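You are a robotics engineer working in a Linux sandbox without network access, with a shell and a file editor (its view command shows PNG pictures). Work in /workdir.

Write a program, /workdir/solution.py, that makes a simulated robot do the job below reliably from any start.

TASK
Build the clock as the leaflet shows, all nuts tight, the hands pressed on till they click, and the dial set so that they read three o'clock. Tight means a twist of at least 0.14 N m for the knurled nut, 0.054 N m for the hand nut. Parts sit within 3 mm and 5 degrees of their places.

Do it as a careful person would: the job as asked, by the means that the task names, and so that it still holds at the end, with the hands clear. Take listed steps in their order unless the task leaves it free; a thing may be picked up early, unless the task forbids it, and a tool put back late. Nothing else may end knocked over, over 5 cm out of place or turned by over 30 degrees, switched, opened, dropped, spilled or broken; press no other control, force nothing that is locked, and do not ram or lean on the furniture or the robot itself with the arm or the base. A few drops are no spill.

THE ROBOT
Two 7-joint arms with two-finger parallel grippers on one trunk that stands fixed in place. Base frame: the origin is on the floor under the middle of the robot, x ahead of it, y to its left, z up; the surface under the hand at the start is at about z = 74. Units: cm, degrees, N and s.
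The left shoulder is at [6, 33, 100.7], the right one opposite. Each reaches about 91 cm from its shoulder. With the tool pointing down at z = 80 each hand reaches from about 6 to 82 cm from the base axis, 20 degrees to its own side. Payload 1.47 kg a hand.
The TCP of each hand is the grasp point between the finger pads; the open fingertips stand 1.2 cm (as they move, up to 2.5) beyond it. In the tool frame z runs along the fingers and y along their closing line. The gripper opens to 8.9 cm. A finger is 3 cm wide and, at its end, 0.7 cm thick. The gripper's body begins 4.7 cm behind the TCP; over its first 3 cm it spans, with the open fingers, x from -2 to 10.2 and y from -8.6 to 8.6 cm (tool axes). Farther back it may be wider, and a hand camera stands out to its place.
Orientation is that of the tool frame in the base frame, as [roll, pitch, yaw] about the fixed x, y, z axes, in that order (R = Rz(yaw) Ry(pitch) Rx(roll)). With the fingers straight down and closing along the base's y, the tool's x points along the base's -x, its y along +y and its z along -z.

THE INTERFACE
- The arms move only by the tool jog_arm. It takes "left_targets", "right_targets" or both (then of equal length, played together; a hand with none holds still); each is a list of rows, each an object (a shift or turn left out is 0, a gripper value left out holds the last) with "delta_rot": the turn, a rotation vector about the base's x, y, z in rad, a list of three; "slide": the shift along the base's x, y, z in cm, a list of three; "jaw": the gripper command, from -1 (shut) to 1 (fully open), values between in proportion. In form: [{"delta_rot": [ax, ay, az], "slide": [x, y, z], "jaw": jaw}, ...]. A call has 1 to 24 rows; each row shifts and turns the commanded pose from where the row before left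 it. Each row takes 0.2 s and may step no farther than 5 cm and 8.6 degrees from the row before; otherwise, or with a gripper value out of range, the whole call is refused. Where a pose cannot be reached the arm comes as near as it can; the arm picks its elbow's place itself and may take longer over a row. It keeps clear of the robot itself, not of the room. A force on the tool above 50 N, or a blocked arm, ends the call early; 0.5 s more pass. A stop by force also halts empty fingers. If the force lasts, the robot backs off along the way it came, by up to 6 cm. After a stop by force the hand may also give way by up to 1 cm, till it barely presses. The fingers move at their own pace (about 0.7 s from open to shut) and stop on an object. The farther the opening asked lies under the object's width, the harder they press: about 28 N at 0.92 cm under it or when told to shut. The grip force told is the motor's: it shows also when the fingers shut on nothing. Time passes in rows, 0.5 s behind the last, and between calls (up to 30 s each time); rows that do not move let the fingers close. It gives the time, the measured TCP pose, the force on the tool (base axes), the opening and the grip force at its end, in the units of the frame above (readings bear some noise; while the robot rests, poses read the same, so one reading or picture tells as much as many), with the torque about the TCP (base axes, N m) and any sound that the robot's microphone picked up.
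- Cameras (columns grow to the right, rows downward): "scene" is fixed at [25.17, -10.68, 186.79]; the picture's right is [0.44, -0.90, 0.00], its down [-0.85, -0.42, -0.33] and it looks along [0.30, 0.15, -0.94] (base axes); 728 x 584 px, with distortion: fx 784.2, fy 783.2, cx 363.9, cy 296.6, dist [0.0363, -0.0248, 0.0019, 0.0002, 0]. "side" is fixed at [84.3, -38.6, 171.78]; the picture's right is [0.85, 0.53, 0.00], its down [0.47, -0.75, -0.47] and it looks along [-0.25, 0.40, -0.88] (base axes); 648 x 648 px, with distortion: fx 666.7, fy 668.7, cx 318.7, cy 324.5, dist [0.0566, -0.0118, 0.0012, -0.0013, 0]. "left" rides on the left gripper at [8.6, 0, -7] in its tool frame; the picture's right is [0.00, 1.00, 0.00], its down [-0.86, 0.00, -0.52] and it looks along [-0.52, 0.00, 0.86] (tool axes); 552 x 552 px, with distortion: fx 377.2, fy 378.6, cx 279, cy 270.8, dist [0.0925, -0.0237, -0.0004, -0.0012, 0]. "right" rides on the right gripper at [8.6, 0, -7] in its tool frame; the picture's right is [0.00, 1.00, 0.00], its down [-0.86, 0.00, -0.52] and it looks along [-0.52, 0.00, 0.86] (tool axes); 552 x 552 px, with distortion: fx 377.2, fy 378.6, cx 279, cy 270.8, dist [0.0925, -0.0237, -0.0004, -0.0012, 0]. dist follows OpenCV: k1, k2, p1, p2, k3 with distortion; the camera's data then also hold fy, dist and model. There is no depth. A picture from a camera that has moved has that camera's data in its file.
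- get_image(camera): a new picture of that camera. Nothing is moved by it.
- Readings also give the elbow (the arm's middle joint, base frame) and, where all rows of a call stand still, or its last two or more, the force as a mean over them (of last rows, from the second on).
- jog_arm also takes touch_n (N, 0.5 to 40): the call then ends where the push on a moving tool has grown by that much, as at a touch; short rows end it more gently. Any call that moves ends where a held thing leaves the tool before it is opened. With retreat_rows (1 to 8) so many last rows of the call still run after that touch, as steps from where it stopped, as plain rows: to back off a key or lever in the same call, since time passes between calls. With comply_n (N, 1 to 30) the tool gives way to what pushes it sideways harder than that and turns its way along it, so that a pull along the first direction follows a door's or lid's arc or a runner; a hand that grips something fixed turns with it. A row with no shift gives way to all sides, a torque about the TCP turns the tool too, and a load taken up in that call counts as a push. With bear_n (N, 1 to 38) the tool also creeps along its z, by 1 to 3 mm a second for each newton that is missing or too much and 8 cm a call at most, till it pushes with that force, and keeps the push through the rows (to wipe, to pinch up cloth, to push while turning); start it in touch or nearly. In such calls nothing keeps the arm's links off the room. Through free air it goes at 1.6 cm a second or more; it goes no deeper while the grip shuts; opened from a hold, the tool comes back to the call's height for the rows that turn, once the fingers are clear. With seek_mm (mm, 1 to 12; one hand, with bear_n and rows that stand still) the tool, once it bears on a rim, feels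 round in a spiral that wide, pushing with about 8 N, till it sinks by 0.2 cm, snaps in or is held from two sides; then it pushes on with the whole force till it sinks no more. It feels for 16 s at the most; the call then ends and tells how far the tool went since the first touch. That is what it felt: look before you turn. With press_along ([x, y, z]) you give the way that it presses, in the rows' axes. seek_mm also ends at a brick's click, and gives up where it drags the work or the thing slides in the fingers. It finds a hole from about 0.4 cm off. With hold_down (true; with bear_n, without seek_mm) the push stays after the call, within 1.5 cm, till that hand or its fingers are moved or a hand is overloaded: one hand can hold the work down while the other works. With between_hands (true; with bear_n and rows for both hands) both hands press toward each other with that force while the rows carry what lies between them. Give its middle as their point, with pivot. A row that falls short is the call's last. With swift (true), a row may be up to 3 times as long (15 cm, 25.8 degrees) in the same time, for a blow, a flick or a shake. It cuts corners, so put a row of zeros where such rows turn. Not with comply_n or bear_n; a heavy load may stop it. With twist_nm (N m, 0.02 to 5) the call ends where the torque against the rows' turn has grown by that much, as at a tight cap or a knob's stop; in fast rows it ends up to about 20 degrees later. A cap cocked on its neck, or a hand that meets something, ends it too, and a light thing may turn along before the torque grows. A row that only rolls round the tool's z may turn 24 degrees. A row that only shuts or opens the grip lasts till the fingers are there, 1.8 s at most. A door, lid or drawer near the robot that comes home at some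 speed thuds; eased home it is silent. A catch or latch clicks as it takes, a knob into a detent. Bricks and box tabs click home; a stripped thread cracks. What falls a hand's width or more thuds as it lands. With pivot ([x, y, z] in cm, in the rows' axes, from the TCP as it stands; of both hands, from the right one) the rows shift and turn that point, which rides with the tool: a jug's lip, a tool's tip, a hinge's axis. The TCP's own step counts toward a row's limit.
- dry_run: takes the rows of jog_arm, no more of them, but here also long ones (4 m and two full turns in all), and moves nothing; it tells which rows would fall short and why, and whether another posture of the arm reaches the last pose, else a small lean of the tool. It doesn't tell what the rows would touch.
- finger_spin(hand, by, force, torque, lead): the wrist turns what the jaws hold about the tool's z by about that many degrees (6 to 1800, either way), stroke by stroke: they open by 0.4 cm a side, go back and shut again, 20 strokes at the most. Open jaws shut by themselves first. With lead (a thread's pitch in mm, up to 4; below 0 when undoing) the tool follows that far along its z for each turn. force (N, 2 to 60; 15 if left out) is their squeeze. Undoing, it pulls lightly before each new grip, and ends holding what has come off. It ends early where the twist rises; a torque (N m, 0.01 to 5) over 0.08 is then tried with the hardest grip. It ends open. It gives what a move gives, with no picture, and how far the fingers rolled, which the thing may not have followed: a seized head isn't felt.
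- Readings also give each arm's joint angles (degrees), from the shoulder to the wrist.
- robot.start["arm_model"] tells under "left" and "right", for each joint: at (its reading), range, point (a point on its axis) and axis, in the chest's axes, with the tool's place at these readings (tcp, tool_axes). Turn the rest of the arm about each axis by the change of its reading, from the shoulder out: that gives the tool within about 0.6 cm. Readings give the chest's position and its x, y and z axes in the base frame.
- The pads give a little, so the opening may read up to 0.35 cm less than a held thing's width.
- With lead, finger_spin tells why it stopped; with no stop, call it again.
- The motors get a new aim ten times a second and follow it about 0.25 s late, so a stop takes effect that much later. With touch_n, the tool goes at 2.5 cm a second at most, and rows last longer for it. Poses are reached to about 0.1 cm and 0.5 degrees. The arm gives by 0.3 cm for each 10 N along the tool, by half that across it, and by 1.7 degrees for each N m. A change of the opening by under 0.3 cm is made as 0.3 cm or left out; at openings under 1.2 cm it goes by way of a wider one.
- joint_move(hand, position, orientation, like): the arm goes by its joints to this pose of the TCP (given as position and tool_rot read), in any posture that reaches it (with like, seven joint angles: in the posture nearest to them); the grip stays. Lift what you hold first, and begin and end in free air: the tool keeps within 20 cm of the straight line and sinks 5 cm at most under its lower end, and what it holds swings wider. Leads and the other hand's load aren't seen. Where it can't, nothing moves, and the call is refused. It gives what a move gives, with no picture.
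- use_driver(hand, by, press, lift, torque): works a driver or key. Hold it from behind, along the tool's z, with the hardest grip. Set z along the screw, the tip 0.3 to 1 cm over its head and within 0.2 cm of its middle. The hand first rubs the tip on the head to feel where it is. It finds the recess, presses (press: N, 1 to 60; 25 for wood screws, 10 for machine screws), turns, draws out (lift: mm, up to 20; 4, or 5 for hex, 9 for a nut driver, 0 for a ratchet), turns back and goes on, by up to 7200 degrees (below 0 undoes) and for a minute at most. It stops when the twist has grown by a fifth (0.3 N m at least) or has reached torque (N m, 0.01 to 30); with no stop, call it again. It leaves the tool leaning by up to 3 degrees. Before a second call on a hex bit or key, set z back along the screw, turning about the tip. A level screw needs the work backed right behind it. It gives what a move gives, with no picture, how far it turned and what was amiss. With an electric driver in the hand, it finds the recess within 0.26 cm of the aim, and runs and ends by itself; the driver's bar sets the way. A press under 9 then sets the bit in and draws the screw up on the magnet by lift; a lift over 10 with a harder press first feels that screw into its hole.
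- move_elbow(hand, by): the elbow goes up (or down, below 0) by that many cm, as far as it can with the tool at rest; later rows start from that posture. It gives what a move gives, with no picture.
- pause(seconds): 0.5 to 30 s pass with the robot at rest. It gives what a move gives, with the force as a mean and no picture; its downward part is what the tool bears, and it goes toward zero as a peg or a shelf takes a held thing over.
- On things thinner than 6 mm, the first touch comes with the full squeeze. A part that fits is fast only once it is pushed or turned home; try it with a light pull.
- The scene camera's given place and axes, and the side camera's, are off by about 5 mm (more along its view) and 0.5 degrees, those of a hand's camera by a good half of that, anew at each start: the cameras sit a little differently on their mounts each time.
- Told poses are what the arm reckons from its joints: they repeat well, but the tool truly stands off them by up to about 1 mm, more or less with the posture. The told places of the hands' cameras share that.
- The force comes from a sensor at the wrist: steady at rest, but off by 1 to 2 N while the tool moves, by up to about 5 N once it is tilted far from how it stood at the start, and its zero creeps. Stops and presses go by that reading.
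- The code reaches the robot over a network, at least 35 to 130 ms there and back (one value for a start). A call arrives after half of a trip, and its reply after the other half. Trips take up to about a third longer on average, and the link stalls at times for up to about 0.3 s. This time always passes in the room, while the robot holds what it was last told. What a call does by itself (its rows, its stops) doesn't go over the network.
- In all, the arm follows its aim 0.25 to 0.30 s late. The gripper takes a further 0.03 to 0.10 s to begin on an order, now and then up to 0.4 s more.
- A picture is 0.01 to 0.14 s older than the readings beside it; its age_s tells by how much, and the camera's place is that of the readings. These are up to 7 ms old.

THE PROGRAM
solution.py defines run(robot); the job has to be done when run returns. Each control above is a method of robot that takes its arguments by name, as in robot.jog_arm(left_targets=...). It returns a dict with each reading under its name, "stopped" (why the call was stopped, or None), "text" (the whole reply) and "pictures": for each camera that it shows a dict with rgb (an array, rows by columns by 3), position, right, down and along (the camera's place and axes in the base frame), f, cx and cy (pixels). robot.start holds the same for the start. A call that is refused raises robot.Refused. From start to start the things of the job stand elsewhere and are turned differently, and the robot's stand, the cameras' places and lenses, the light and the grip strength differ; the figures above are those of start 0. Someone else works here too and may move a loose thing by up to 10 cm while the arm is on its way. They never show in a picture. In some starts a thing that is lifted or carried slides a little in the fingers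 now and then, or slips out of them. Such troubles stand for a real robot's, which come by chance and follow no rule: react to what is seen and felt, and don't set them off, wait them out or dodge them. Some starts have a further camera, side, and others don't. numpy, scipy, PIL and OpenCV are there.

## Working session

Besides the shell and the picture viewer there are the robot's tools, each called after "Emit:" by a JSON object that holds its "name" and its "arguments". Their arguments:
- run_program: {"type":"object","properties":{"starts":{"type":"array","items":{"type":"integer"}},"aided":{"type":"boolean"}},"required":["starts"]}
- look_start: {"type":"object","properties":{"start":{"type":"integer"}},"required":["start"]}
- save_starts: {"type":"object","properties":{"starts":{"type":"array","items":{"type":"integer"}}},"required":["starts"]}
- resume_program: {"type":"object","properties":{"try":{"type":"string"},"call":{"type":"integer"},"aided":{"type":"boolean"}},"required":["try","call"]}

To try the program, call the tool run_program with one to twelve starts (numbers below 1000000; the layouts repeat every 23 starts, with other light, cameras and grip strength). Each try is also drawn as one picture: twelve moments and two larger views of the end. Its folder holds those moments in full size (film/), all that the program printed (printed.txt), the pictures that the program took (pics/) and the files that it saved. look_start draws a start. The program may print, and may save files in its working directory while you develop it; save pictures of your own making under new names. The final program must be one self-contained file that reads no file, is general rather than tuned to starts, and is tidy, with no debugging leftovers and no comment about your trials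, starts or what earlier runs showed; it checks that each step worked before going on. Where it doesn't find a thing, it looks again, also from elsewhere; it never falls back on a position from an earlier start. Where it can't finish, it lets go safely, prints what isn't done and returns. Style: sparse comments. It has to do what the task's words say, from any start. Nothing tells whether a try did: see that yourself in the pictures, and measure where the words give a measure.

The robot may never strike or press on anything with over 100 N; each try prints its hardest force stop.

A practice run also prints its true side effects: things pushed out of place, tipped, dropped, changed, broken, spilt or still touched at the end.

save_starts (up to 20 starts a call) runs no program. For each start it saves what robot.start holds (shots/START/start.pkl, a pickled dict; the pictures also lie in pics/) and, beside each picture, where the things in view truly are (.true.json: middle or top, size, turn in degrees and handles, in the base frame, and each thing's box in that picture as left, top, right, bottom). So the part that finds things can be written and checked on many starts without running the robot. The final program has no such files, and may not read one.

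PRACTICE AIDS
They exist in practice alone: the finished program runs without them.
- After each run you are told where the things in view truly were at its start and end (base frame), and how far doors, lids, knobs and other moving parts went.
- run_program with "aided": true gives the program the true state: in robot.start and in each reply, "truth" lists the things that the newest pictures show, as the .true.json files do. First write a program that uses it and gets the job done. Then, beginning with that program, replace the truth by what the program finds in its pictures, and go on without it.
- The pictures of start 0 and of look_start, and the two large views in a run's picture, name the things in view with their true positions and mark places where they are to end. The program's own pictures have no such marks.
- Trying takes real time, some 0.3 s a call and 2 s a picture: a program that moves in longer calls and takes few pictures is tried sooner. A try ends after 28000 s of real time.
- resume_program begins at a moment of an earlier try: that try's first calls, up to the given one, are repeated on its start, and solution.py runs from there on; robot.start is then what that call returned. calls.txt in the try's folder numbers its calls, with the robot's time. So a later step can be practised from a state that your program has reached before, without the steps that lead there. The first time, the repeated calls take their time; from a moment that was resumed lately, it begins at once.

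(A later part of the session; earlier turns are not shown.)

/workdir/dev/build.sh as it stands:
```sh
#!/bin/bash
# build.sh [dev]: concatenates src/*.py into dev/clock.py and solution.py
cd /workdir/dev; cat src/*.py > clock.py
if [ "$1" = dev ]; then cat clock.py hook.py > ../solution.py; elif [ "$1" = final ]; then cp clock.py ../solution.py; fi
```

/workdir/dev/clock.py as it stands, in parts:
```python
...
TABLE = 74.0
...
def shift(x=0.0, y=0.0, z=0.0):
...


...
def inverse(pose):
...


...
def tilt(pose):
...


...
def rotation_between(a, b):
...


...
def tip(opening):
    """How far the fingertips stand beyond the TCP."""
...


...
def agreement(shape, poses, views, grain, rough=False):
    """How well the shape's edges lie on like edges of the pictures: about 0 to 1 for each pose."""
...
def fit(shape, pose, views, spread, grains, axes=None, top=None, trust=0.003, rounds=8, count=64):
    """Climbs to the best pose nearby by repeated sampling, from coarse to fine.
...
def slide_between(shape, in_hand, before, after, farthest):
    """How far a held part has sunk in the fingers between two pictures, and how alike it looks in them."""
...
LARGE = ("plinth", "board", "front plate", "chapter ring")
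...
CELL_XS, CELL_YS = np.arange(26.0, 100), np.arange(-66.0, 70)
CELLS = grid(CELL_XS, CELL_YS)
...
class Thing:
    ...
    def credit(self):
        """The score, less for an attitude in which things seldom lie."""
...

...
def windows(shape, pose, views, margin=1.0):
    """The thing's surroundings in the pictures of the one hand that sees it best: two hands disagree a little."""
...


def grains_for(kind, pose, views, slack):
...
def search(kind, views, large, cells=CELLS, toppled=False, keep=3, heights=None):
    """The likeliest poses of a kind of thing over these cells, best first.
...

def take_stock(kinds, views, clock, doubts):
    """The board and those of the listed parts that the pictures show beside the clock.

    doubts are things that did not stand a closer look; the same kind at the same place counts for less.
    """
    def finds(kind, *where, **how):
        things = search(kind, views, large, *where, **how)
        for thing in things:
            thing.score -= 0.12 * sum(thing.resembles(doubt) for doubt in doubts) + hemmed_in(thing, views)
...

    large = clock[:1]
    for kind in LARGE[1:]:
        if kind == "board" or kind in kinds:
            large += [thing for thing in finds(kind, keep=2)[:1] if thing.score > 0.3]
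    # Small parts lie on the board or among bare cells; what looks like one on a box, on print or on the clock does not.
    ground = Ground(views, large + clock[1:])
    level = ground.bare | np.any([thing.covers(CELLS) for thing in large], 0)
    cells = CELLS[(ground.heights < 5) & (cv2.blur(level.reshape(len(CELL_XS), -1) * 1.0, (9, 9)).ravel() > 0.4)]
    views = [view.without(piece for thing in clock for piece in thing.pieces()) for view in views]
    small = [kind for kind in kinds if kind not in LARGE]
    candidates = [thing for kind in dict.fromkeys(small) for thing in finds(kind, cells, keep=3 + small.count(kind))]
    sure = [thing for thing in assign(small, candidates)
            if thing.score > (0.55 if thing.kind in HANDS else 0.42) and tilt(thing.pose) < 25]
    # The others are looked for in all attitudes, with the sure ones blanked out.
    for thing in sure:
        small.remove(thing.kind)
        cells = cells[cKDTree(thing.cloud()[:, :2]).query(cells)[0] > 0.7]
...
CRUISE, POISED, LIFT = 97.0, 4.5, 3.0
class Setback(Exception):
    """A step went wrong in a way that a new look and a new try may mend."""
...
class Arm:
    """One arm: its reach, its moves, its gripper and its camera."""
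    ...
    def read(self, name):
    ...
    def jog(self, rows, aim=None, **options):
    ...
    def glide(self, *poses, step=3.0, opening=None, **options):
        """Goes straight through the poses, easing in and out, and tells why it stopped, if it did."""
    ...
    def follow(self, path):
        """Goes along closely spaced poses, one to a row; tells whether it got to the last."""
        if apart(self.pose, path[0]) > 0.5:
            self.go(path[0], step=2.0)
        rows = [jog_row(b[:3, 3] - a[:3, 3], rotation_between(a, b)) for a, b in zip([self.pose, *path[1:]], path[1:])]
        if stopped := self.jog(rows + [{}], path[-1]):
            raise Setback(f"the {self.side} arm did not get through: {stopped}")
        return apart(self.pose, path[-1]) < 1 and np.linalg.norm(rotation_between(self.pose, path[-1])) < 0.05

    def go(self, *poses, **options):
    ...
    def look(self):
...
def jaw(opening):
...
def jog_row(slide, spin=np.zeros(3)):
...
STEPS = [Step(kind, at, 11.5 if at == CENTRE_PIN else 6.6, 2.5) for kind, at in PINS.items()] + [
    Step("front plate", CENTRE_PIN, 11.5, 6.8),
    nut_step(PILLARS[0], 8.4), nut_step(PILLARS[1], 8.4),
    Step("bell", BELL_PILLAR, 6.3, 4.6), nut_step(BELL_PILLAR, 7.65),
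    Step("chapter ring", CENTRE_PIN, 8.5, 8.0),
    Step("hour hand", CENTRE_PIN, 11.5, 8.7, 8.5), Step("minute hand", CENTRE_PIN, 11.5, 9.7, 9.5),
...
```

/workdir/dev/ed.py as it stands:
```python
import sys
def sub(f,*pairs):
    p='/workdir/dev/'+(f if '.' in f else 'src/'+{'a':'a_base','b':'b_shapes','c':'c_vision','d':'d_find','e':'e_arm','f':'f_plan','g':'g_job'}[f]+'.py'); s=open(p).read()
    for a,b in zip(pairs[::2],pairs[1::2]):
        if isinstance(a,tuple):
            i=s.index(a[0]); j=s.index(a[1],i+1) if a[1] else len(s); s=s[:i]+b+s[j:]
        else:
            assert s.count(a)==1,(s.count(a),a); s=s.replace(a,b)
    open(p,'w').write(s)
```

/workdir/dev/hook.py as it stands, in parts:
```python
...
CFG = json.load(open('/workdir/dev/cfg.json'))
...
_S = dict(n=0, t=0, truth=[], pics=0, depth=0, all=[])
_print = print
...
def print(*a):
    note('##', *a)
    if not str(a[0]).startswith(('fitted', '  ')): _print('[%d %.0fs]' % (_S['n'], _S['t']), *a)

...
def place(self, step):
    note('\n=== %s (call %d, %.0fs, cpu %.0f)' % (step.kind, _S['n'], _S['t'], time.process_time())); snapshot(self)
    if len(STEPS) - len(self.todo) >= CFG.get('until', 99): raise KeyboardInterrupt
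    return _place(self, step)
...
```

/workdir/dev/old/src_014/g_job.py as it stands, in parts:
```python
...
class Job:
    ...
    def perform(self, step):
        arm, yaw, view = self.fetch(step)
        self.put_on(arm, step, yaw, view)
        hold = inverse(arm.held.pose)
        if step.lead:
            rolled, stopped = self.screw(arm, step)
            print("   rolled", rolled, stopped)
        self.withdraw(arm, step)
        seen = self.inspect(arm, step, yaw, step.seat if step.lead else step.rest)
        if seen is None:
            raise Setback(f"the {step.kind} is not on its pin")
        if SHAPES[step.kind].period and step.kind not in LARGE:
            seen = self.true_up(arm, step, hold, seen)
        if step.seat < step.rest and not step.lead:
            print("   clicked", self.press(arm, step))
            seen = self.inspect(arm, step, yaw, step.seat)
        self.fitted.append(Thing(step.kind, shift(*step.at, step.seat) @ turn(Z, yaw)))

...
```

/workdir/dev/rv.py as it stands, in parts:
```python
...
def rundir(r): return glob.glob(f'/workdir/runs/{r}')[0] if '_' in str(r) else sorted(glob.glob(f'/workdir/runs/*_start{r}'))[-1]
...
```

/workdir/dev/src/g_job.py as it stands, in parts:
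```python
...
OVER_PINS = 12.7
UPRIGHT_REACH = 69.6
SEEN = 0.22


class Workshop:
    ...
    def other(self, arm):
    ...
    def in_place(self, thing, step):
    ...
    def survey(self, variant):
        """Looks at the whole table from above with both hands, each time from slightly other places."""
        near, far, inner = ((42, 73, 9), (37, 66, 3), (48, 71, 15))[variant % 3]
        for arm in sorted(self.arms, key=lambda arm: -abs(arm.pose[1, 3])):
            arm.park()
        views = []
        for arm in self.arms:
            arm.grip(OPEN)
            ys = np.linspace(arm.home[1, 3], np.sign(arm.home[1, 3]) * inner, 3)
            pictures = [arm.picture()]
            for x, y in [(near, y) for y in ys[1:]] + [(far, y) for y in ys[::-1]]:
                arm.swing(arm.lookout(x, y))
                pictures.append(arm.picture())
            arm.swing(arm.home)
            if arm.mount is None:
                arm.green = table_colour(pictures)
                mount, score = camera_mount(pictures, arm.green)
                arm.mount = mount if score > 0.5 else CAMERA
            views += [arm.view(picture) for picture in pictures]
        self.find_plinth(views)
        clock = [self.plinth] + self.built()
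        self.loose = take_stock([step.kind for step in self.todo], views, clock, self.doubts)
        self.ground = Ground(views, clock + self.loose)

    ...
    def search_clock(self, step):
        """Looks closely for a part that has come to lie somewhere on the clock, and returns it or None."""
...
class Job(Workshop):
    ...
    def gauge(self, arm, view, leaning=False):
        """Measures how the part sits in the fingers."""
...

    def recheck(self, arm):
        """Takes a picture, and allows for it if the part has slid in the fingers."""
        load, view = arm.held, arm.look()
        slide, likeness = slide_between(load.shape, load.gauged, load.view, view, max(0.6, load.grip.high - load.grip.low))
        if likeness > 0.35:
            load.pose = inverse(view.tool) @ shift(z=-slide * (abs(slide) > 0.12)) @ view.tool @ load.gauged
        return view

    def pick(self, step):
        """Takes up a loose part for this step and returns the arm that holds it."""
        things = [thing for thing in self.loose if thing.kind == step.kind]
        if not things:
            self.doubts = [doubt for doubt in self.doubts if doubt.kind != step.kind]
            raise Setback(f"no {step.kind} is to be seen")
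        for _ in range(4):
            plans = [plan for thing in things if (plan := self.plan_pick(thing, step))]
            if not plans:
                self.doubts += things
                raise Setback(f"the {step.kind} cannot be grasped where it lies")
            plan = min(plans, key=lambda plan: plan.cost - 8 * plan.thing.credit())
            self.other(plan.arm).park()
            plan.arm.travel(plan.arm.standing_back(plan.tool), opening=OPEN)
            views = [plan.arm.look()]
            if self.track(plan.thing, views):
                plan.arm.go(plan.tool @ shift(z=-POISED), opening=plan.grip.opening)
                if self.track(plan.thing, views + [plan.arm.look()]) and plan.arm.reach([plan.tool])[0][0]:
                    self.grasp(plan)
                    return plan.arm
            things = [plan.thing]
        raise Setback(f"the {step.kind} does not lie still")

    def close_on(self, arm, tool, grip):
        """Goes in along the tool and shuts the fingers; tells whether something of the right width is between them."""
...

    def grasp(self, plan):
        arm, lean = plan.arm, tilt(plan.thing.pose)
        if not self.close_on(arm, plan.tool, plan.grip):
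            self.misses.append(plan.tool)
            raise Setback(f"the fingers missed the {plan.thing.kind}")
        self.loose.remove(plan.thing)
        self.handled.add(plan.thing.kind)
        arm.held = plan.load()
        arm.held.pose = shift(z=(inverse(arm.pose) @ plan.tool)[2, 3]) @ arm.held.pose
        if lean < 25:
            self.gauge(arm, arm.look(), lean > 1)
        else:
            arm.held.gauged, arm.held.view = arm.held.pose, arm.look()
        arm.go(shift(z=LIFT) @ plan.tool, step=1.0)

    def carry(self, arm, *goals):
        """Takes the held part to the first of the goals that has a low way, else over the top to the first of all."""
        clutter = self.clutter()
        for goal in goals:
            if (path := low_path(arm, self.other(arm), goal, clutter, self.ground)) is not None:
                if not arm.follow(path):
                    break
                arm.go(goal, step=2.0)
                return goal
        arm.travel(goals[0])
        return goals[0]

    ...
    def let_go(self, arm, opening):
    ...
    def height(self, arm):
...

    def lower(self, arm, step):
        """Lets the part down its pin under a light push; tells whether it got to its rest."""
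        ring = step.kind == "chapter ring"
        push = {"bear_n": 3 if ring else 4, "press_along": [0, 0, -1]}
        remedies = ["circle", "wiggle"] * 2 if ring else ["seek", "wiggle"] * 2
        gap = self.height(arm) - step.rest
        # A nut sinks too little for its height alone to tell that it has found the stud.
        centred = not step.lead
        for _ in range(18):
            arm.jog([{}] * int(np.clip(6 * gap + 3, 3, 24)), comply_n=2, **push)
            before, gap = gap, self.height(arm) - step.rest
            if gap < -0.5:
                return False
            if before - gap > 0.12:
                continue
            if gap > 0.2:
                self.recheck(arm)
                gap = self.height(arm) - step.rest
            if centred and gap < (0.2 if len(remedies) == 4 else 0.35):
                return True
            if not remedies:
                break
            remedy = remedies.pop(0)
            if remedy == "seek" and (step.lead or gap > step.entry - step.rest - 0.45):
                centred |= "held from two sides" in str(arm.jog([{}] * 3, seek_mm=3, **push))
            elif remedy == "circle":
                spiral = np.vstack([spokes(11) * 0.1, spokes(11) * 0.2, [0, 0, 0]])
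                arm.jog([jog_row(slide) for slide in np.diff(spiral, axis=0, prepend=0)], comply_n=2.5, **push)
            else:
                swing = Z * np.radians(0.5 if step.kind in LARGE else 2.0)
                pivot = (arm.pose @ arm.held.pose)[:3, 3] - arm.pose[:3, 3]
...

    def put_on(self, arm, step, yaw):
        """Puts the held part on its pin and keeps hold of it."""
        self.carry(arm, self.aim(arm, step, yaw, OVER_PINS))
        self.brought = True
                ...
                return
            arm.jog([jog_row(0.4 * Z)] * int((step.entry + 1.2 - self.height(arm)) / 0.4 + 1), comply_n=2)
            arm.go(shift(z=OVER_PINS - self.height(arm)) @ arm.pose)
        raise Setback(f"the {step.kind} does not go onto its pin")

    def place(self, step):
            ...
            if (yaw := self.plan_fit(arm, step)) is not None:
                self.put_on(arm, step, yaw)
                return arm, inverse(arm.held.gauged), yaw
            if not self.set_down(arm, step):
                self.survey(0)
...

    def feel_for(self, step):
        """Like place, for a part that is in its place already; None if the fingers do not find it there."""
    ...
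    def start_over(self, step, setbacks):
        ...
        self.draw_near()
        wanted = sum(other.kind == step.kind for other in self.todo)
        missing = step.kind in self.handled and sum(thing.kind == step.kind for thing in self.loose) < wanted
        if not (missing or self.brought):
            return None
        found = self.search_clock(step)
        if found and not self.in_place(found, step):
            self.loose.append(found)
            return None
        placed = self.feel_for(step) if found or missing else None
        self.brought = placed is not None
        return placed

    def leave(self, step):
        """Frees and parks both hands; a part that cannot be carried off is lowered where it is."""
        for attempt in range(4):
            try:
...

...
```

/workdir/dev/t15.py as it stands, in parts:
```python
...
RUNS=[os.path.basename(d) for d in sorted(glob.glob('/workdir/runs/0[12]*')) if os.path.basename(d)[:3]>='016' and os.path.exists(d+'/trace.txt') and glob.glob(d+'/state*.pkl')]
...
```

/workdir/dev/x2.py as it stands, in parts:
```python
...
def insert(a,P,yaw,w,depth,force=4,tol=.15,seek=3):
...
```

View /workdir/view/a.png

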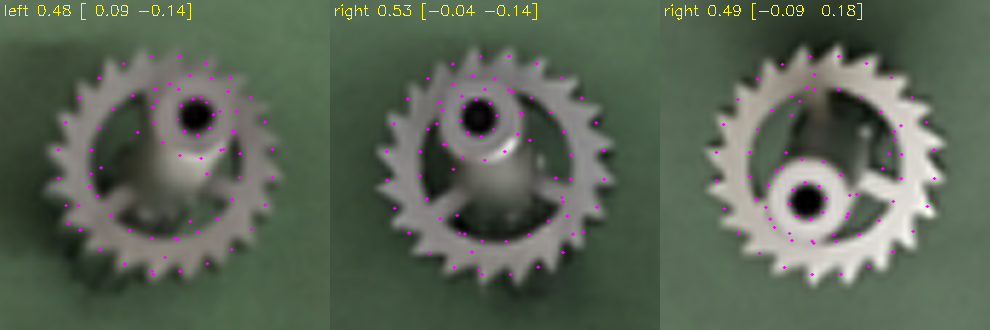

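```bash
cd /workdir/dev; cat > e1.py <<'E'
from ed import sub
sub('e', '''        if stopped := self.jog(rows + [{}], path[-1]):
            raise Setback(f"the {self.side} arm did not get through: {stopped}")
        return apart''', '''        self.jog(rows + [{}], path[-1])
        return apart''')
sub('d', 'def take_stock(kinds, views, clock, doubts):', 'def take_stock(kinds, views, clock, doubts, within_reach):',
    '''    cells = CELLS[(ground.heights < 5) & (cv2.blur(level.reshape(len(CELL_XS), -1) * 1.0, (9, 9)).ravel() > 0.4)]
''', '''    level = cv2.blur(level.reshape(len(CELL_XS), -1) * 1.0, (9, 9)).ravel() > 0.4
    cells = CELLS[within_reach & level & (ground.heights < 5)]
''')
sub('g', '''        self.loose = take_stock([step.kind for step in self.todo], views, clock, self.doubts)
''', '''        within_reach = np.any([np.linalg.norm(CELLS - arm.shoulder, axis=1) < FULL_REACH for arm in self.arms], 0)
        self.loose = take_stock([step.kind for step in self.todo], views, clock, self.doubts, within_reach)
''',
'UPRIGHT_REACH = 69.6\n', 'UPRIGHT_REACH, FULL_REACH = 69.6, 88.0\n',
('    def recheck(self, arm):', '    def pick(self, step):'), '''    def recheck(self, arm):
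        """Takes a picture, and allows for it if the part has slid or turned in the fingers."""
        load, view = arm.held, arm.look()
        shape, grip = load.shape, load.grip
        slide, likeness = slide_between(shape, load.gauged, load.view, view, max(0.6, grip.high - grip.low))
        if likeness > 0.35:
            load.pose = inverse(view.tool) @ shift(z=-slide * (abs(slide) > 0.12)) @ view.tool @ load.gauged
        pose = view.tool @ load.pose
        views = windows(shape, pose, [view])
        grains = grains_for(load.kind, pose, views, 1.0)[-3:]
        spread = (0.15, 0.05, 0.15, 3, 5, shape.period and (3 if load.kind in LARGE else 8))
        turned, score = fit(shape, pose, views, spread, grains, view.tool @ shift(z=tip(grip.width) - 0.5))
        if score > max(0.45, agreement(shape, pose[None], views, grains[-1])[0] + 0.22):
            load.pose = load.gauged = inverse(view.tool) @ turned
            load.view = view
        return view

''',
('    def grasp(self, plan):', '    def carry(self'), '''    def grasp(self, plan):
        arm, thing, lean = plan.arm, plan.thing, tilt(plan.thing.pose)
        # A flat ring on the bare table is caught only by fingertips that brush the table.
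        flat = thing.kind == "chapter ring" and thing.pose[2, 3] < TABLE + 0.2
        if not self.close_on(arm, shift(z=-0.17 * flat) @ plan.tool, plan.grip):
            self.misses.append(plan.tool)
            raise Setback(f"the fingers missed the {thing.kind}")
        self.loose.remove(thing)
        self.handled.add(thing.kind)
        arm.held = plan.load()
        arm.held.pose = shift(z=(inverse(arm.pose) @ plan.tool)[2, 3]) @ arm.held.pose
        if lean < 25:
            self.gauge(arm, arm.look(), lean > 1)
        else:
            arm.held.gauged, arm.held.view = arm.held.pose, arm.look()
        if arm.glide(shift(z=LIFT) @ plan.tool, step=1.0, touch_n=10 + 8 * flat):
            arm.glide(plan.tool, step=0.5, touch_n=15)
            self.let_go(arm, plan.grip.opening)
            self.doubts.append(thing)
            raise Setback(f"the {thing.kind} is caught on something")

''',
('    def lower(self, arm, step):', '            elif remedy == "circle":'), '''    def lower(self, arm, step):
        """Lets the part down its pin under a light push; tells whether it got to its rest."""
        ring = step.kind == "chapter ring"
        push = {"bear_n": 3 if ring else 4, "press_along": [0, 0, -1]}
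        remedies = ["seek"] * 2 if step.lead else ["circle" if ring else "seek", "wiggle"] * 2
        gap = self.height(arm) - step.rest
        # A nut sinks so little that its height counts only once it has felt round for the stud.
        enough = -np.inf if step.lead else 0.2
        for _ in range(18):
            arm.jog([{}] * int(np.clip(6 * gap + 3, 3, 24)), comply_n=2, **push)
            before, gap = gap, self.height(arm) - step.rest
            if gap < -0.5:
                return False
            if before - gap > 0.12:
                continue
            if gap > 0.2 or step.lead and len(remedies) < 2:
                self.recheck(arm)
                gap = self.height(arm) - step.rest
            if gap < enough:
                return True
            if not remedies:
                break
            remedy, enough = remedies.pop(0), 0.35
            if remedy == "seek" and (step.lead or gap > step.entry - step.rest - 0.45):
                if "held from two sides" not in str(arm.jog([{}] * 3, seek_mm=3, **push)):
                    enough = 0.22
''',
('            arm.jog([jog_row(0.4 * Z)] * int((step.entry', '        raise Setback(f"the {step.kind} does not go onto'), '''            if not self.lift_off(arm, step):
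                return
''',
('    def put_on(self, arm, step, yaw):', '        self.carry(arm, self.aim'), '''    def lift_off(self, arm, step):
        """Draws the held part up off its pin; one that would lift the clock is on the pin, and is left there."""
        arm.jog([jog_row(0.15 * Z)])
        if arm.jog([jog_row(0.3 * Z)] * int((step.entry + 1.2 - self.height(arm)) / 0.3 + 1), comply_n=2, touch_n=7):
            arm.jog([{}] * 5, bear_n=4, comply_n=2, press_along=[0, 0, -1])
            return False
        arm.go(shift(z=OVER_PINS - self.height(arm)) @ arm.pose)
        return True

    def put_on(self, arm, step, yaw):
        """Puts the held part on its pin and keeps hold of it."""
''',
'''                self.put_on(arm, step, yaw)
                return arm, inverse(arm.held.gauged), yaw
''', '''                hold = inverse(arm.held.pose)
                self.put_on(arm, step, yaw)
                return arm, hold, yaw
''',
('        wanted = sum(other.kind == step.kind for other in self.todo)', '    def leave(self'), '''        wanted = sum(other.kind == step.kind for other in self.todo)
        weakest = sorted([thing.credit() for thing in self.loose if thing.kind == step.kind] + [0] * wanted)[-wanted]
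        if not (self.brought or step.kind in self.handled and weakest < SURE):
            return None
        found = self.search_clock(step)
        there = found and self.in_place(found, step)
        astray = found and not there and found.credit() > weakest
        doubtful = max(weakest, found.credit() if astray else 0) < SURE
        placed = self.feel_for(step) if there or doubtful and (self.brought or not weakest) else None
        self.brought = placed is not None
        if astray and not placed:
            self.loose.append(found)
        return placed

''', 'SEEN = 0.22\n', 'SEEN, SURE = 0.22, 0.5\n')
E
python e1.py; ./build.sh dev; grep -n "take_stock" *.py | grep -v "^clock\|^e1"; sed -n '/def lower/,/def place/p' src/g_job.py
```

```text
t1.py:5:    F=take_stock(KINDS,V); t1=time.time(); G0=Ground(V,F); C=G0.cloud; out=[]
ts.py:7:    J.find_plinth(V); C=[J.plinth]+J.built(); F=take_stock([s.kind for s in J.todo],V,C,[]); t1=time.time(); out=[]
    def lower(self, arm, step):
        """Lets the part down its pin under a light push; tells whether it got to its rest."""
        ring = step.kind == "chapter ring"
        push = {"bear_n": 3 if ring else 4, "press_along": [0, 0, -1]}
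        remedies = ["seek"] * 2 if step.lead else ["circle" if ring else "seek", "wiggle"] * 2
        gap = self.height(arm) - step.rest
        # A nut sinks so little that its height counts only once it has felt round for the stud.
        enough = -np.inf if step.lead else 0.2
        for _ in range(18):
            arm.jog([{}] * int(np.clip(6 * gap + 3, 3, 24)), comply_n=2, **push)
            before, gap = gap, self.height(arm) - step.rest
            if gap < -0.5:
                return False
            if before - gap > 0.12:
                continue
            if gap > 0.2 or step.lead and len(remedies) < 2:
                self.recheck(arm)
                gap = self.height(arm) - step.rest
            if gap < enough:
                return True
            if not remedies:
                break
            remedy, enough = remedies.pop(0), 0.35
            if remedy == "seek" and (step.lead or gap > step.entry - step.rest - 0.45):
                if "held from two sides" not in str(arm.jog([{}] * 3, seek_mm=3, **push)):
                    enough = 0.22
            elif remedy == "circle":
                spiral = np.vstack([spokes(11) * 0.1, spokes(11) * 0.2, [0, 0, 0]])
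                arm.jog([jog_row(slide) for slide in np.diff(spiral, axis=0, prepend=0)], comply_n=2.5, **push)
            else:
                swing = Z * np.radians(0.5 if step.kind in LARGE else 2.0)
                pivot = (arm.pose @ arm.held.pose)[:3, 3] - arm.pose[:3, 3]
                rows = [jog_row(0 * Z, way * swing) for way in [1] * 4 + [-1] * 8 + [1] * 4]
                arm.jog(rows, comply_n=2, pivot=pivot.tolist(), **push)
            gap = self.height(arm) - step.rest
        return False

    def lift_off(self, arm, step):
        """Draws the held part up off its pin; one that would lift the clock is on the pin, and is left there."""
        arm.jog([jog_row(0.15 * Z)])
        if arm.jog([jog_row(0.3 * Z)] * int((step.entry + 1.2 - self.height(arm)) / 0.3 + 1), comply_n=2, touch_n=7):
            arm.jog([{}] * 5, bear_n=4, comply_n=2, press_along=[0, 0, -1])
            return False
        arm.go(shift(z=OVER_PINS - self.height(arm)) @ arm.pose)
        return True

    def put_on(self, arm, step, yaw):
        """Puts the held part on its pin and keeps hold of it."""
        self.carry(arm, self.aim(arm, step, yaw, OVER_PINS))
        self.brought = True
        for _ in range(2):
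            self.track_plinth(self.recheck(arm), arm.held)
            arm.go(self.aim(arm, step, yaw, OVER_PINS))
            if step.entry < OVER_PINS - 2:
                arm.go(self.aim(arm, step, yaw, step.entry + 0.9), step=1.0, touch_n=6)
                self.track_plinth(self.recheck(arm), arm.held)
            arm.go(self.aim(arm, step, yaw, step.entry + 0.8), self.aim(arm, step, yaw, step.entry + 0.25), step=0.4)
            if self.lower(arm, step):
                # The part on its pin tells more exactly than any picture where the plinth stands.
                error = (arm.pose @ arm.held.pose - self.goal(step, 0))[:2, 3]
                self.plinth.pose = shift(*error) @ self.plinth.pose
                return
            if not self.lift_off(arm, step):
                return
        raise Setback(f"the {step.kind} does not go onto its pin")

    def place(self, step):
```

```bash
cd /workdir/dev; cat > e1.py <<'E'
from ed import sub
sub('e', '    def way_up(self, pose):', '''    def lift(self, height, step, **options):
        """Goes straight up and tells whether nothing held the tool back."""
        goal = shift(z=height) @ self.pose
        if (bearing := self.read("force")[2]) > 2:
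            self.jog([jog_row(0.03 * bearing * Z)])
        return not self.glide(goal, step=step, touch_n=8, **options)

    def way_up(self, pose):''')
sub('g', '''        if arm.glide(shift(z=LIFT) @ plan.tool, step=1.0, touch_n=10 + 8 * flat):
            arm.glide(plan.tool, step=0.5, touch_n=15)
''', '''        if not arm.lift(LIFT, 1.0):
            arm.glide(plan.tool, step=0.5, touch_n=15)
''',
('    def lift_off(self', '    def put_on(self'), '',
'''            if not self.lift_off(arm, step):
                return
''', '''            if not arm.lift(step.entry + 1.2 - self.height(arm), 0.4, comply_n=2):
                # What would lift the clock is on its pin.
                arm.jog([{}] * 5, bear_n=4, comply_n=2, press_along=[0, 0, -1])
                return
            arm.go(shift(z=OVER_PINS - self.height(arm)) @ arm.pose)
''')
E
python e1.py; sed -i 's/V,C,\[\])/V,C,[],np.any([np.linalg.norm(CELLS-(6,y),axis=1)<88 for y in (33,-33)],0))/' ts.py; ./build.sh dev; ls ../runs/024_start91/state*.pkl ../runs/024_start90/state*.pkl | tr '\n' ' '
```

```text
../runs/024_start90/state105.pkl ../runs/024_start90/state132.pkl ../runs/024_start90/state157.pkl ../runs/024_start90/state182.pkl ../runs/024_start90/state206.pkl ../runs/024_start90/state230.pkl ../runs/024_start90/state272.pkl ../runs/024_start90/state28.pkl ../runs/024_start90/state298.pkl ../runs/024_start90/state324.pkl ../runs/024_start90/state350.pkl ../runs/024_start90/state378.pkl ../runs/024_start90/state449.pkl ../runs/024_start90/state494.pkl ../runs/024_start90/state556.pkl ../runs/024_start90/state594.pkl ../runs/024_start90/state632.pkl ../runs/024_start90/state670.pkl ../runs/024_start90/state69.pkl ../runs/024_start90/state693.pkl ../runs/024_start90/state725.pkl ../runs/024_start90/state760.pkl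 ../runs/024_start91/state100.pkl ../runs/024_start91/state125.pkl ../runs/024_start91/state151.pkl ../runs/024_start91/state173.pkl ../runs/024_start91/state216.pkl ../runs/024_start91/state28.pkl ../runs/024_start91/state51.pkl ../runs/024_start91/state74.pkl 
```

```bash
cd /workdir/dev; cat > t21.py <<'E'
from t15 import *
for r in RUNS:
    L=open(rundir(r)+'/trace.txt').read().split('\n'); pl=None
    for i,l in enumerate(L):
        if m:=re.search(r'plinth at \[(.*?)\]',l): pl=np.array(m[1].split(),float)
        if l.startswith('gauge'): g=i; gp=np.array(re.search(r' at \[(.*?)\]',l)[1].split(),float)
        if 'slipped out' in l:
            calls=[x for x in L[g:i] if re.match(r'   \.\d+ \d+s',x)]
            p=np.array(re.search(r' p\[(.*?)\]',calls[-1])[1].split(),float)
            print(r[1:],l[15:28],'call+%d'%len(calls),calls[-1].split()[2:4],'from grasp %.0f h %.0f to plinth %.0f'%(np.linalg.norm((p-gp)[:2]),p[2]-74,np.linalg.norm((p-pl)[:2])),re.search(r'row \d+',calls[-1])[0] if 'row' in calls[-1] else '')
E
OMP_NUM_THREADS=1 python t21.py
```

```text
16_start47  escape wheel call+2 ['jog_a', 'l11'] from grasp 11 h 16 to plinth 6 row 6
16_start47  minute hand  call+2 ['jog_a', 'l18'] from grasp 12 h 6 to plinth 29 row 6
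16_start49  knurled nut  call+2 ['jog_a', 'r22'] from grasp 25 h 12 to plinth 12 row 11
16_start59  barrel slipp call+2 ['jog_a', 'l13'] from grasp 9 h 9 to plinth 37 row 7
16_start60  barrel slipp call+1 ['jog_a', 'l6'] from grasp 0 h 8 to plinth 20 row 6
19_start60  centre wheel call+1 ['jog_a', 'l6'] from grasp 0 h 8 to plinth 23 row 6
19_start60  anchor slipp call+22 ['jog_a', 'l21'] from grasp 13 h 10 to plinth 13 row 12
21_start77  knurled nut  call+2 ['jog_a', 'l16'] from grasp 14 h 6 to plinth 51 row 7
21_start77  knurled nut  call+2 ['jog_a', 'l15'] from grasp 24 h 5 to plinth 38 row 11
21_start79  barrel slipp call+1 ['jog_a', 'l6'] from grasp 0 h 8 to plinth 52 row 5
21_start79  knurled nut  call+1 ['jog_a', 'r6'] from grasp 0 h 6 to plinth 20 row 6
24_start86  centre wheel call+1 ['jog_a', 'r6'] from grasp 0 h 8 to plinth 36 row 6
24_start86  hand nut sli call+18 ['jog_a', 'l2'] from grasp 19 h 17 to plinth 1 row 2
24_start90  knurled nut  call+2 ['jog_a', 'r16'] from grasp 12 h 5 to plinth 39 row 9
24_start91  knurled nut  call+27 ['joint', 'l0'] from grasp 9 h 24 to plinth 26 
```

```bash
cd /workdir/dev; cat >> reports.py <<'E'
if CFG.get('drop'):
    _follow = Arm.follow; _D = dict(rng=None, last=None)
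    def follow(self, path):
        if _D['rng'] is None: _D['rng'] = np.random.default_rng(int(abs(path[0][0, 3]) * 1e4) + CFG.get('seed', 0))
        rng = _D['rng']; key = (self.held.kind, _S.get('left'))
        if key != _D['last'] and len(path) > 6 and (not CFG.get('kinds') or self.held.kind in CFG['kinds']):
            _D['last'] = key
            if rng.random() < CFG['drop']:
                k = min(len(path) - 3, rng.integers(*CFG.get('rows', (4, 13))))
                rows = [jog_row(b[:3, 3] - a[:3, 3], rotation_between(a, b)) for a, b in zip([self.pose, *path[1:k + 2]], path[1:k + 3])]
                rows[k - 1]['jaw'] = jaw(self.held.grip.width + 0.8)
                kind, self.held = self.held.kind, None
                self.jog(rows)
                raise Setback(f'TEST drop of the {kind}')
        return _follow(self, path)
    Arm.follow = follow
E
python - <<'E'
import sys; sys.path.insert(0,'/workdir/dev')
from ed import sub
sub('hook.py', "    if len(STEPS) - len(self.todo) >= CFG", "    _S['left'] = len(self.todo)\n    if len(STEPS) - len(self.todo) >= CFG",
"    if not str(a[0]).startswith(('fitted', '  ')): _print('[%d %.0fs]' % (_S['n'], _S['t']), *a)", "    if not str(a[0]).startswith(('fitted', '  ')): _print('[%d]' % _S['n'], str(a[0]).replace('setback: ', '')[:75])")
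E
echo '{"nospin": true, "drop": 0.6}' > cfg.json; ./build.sh dev
```

```text
(no output)
```

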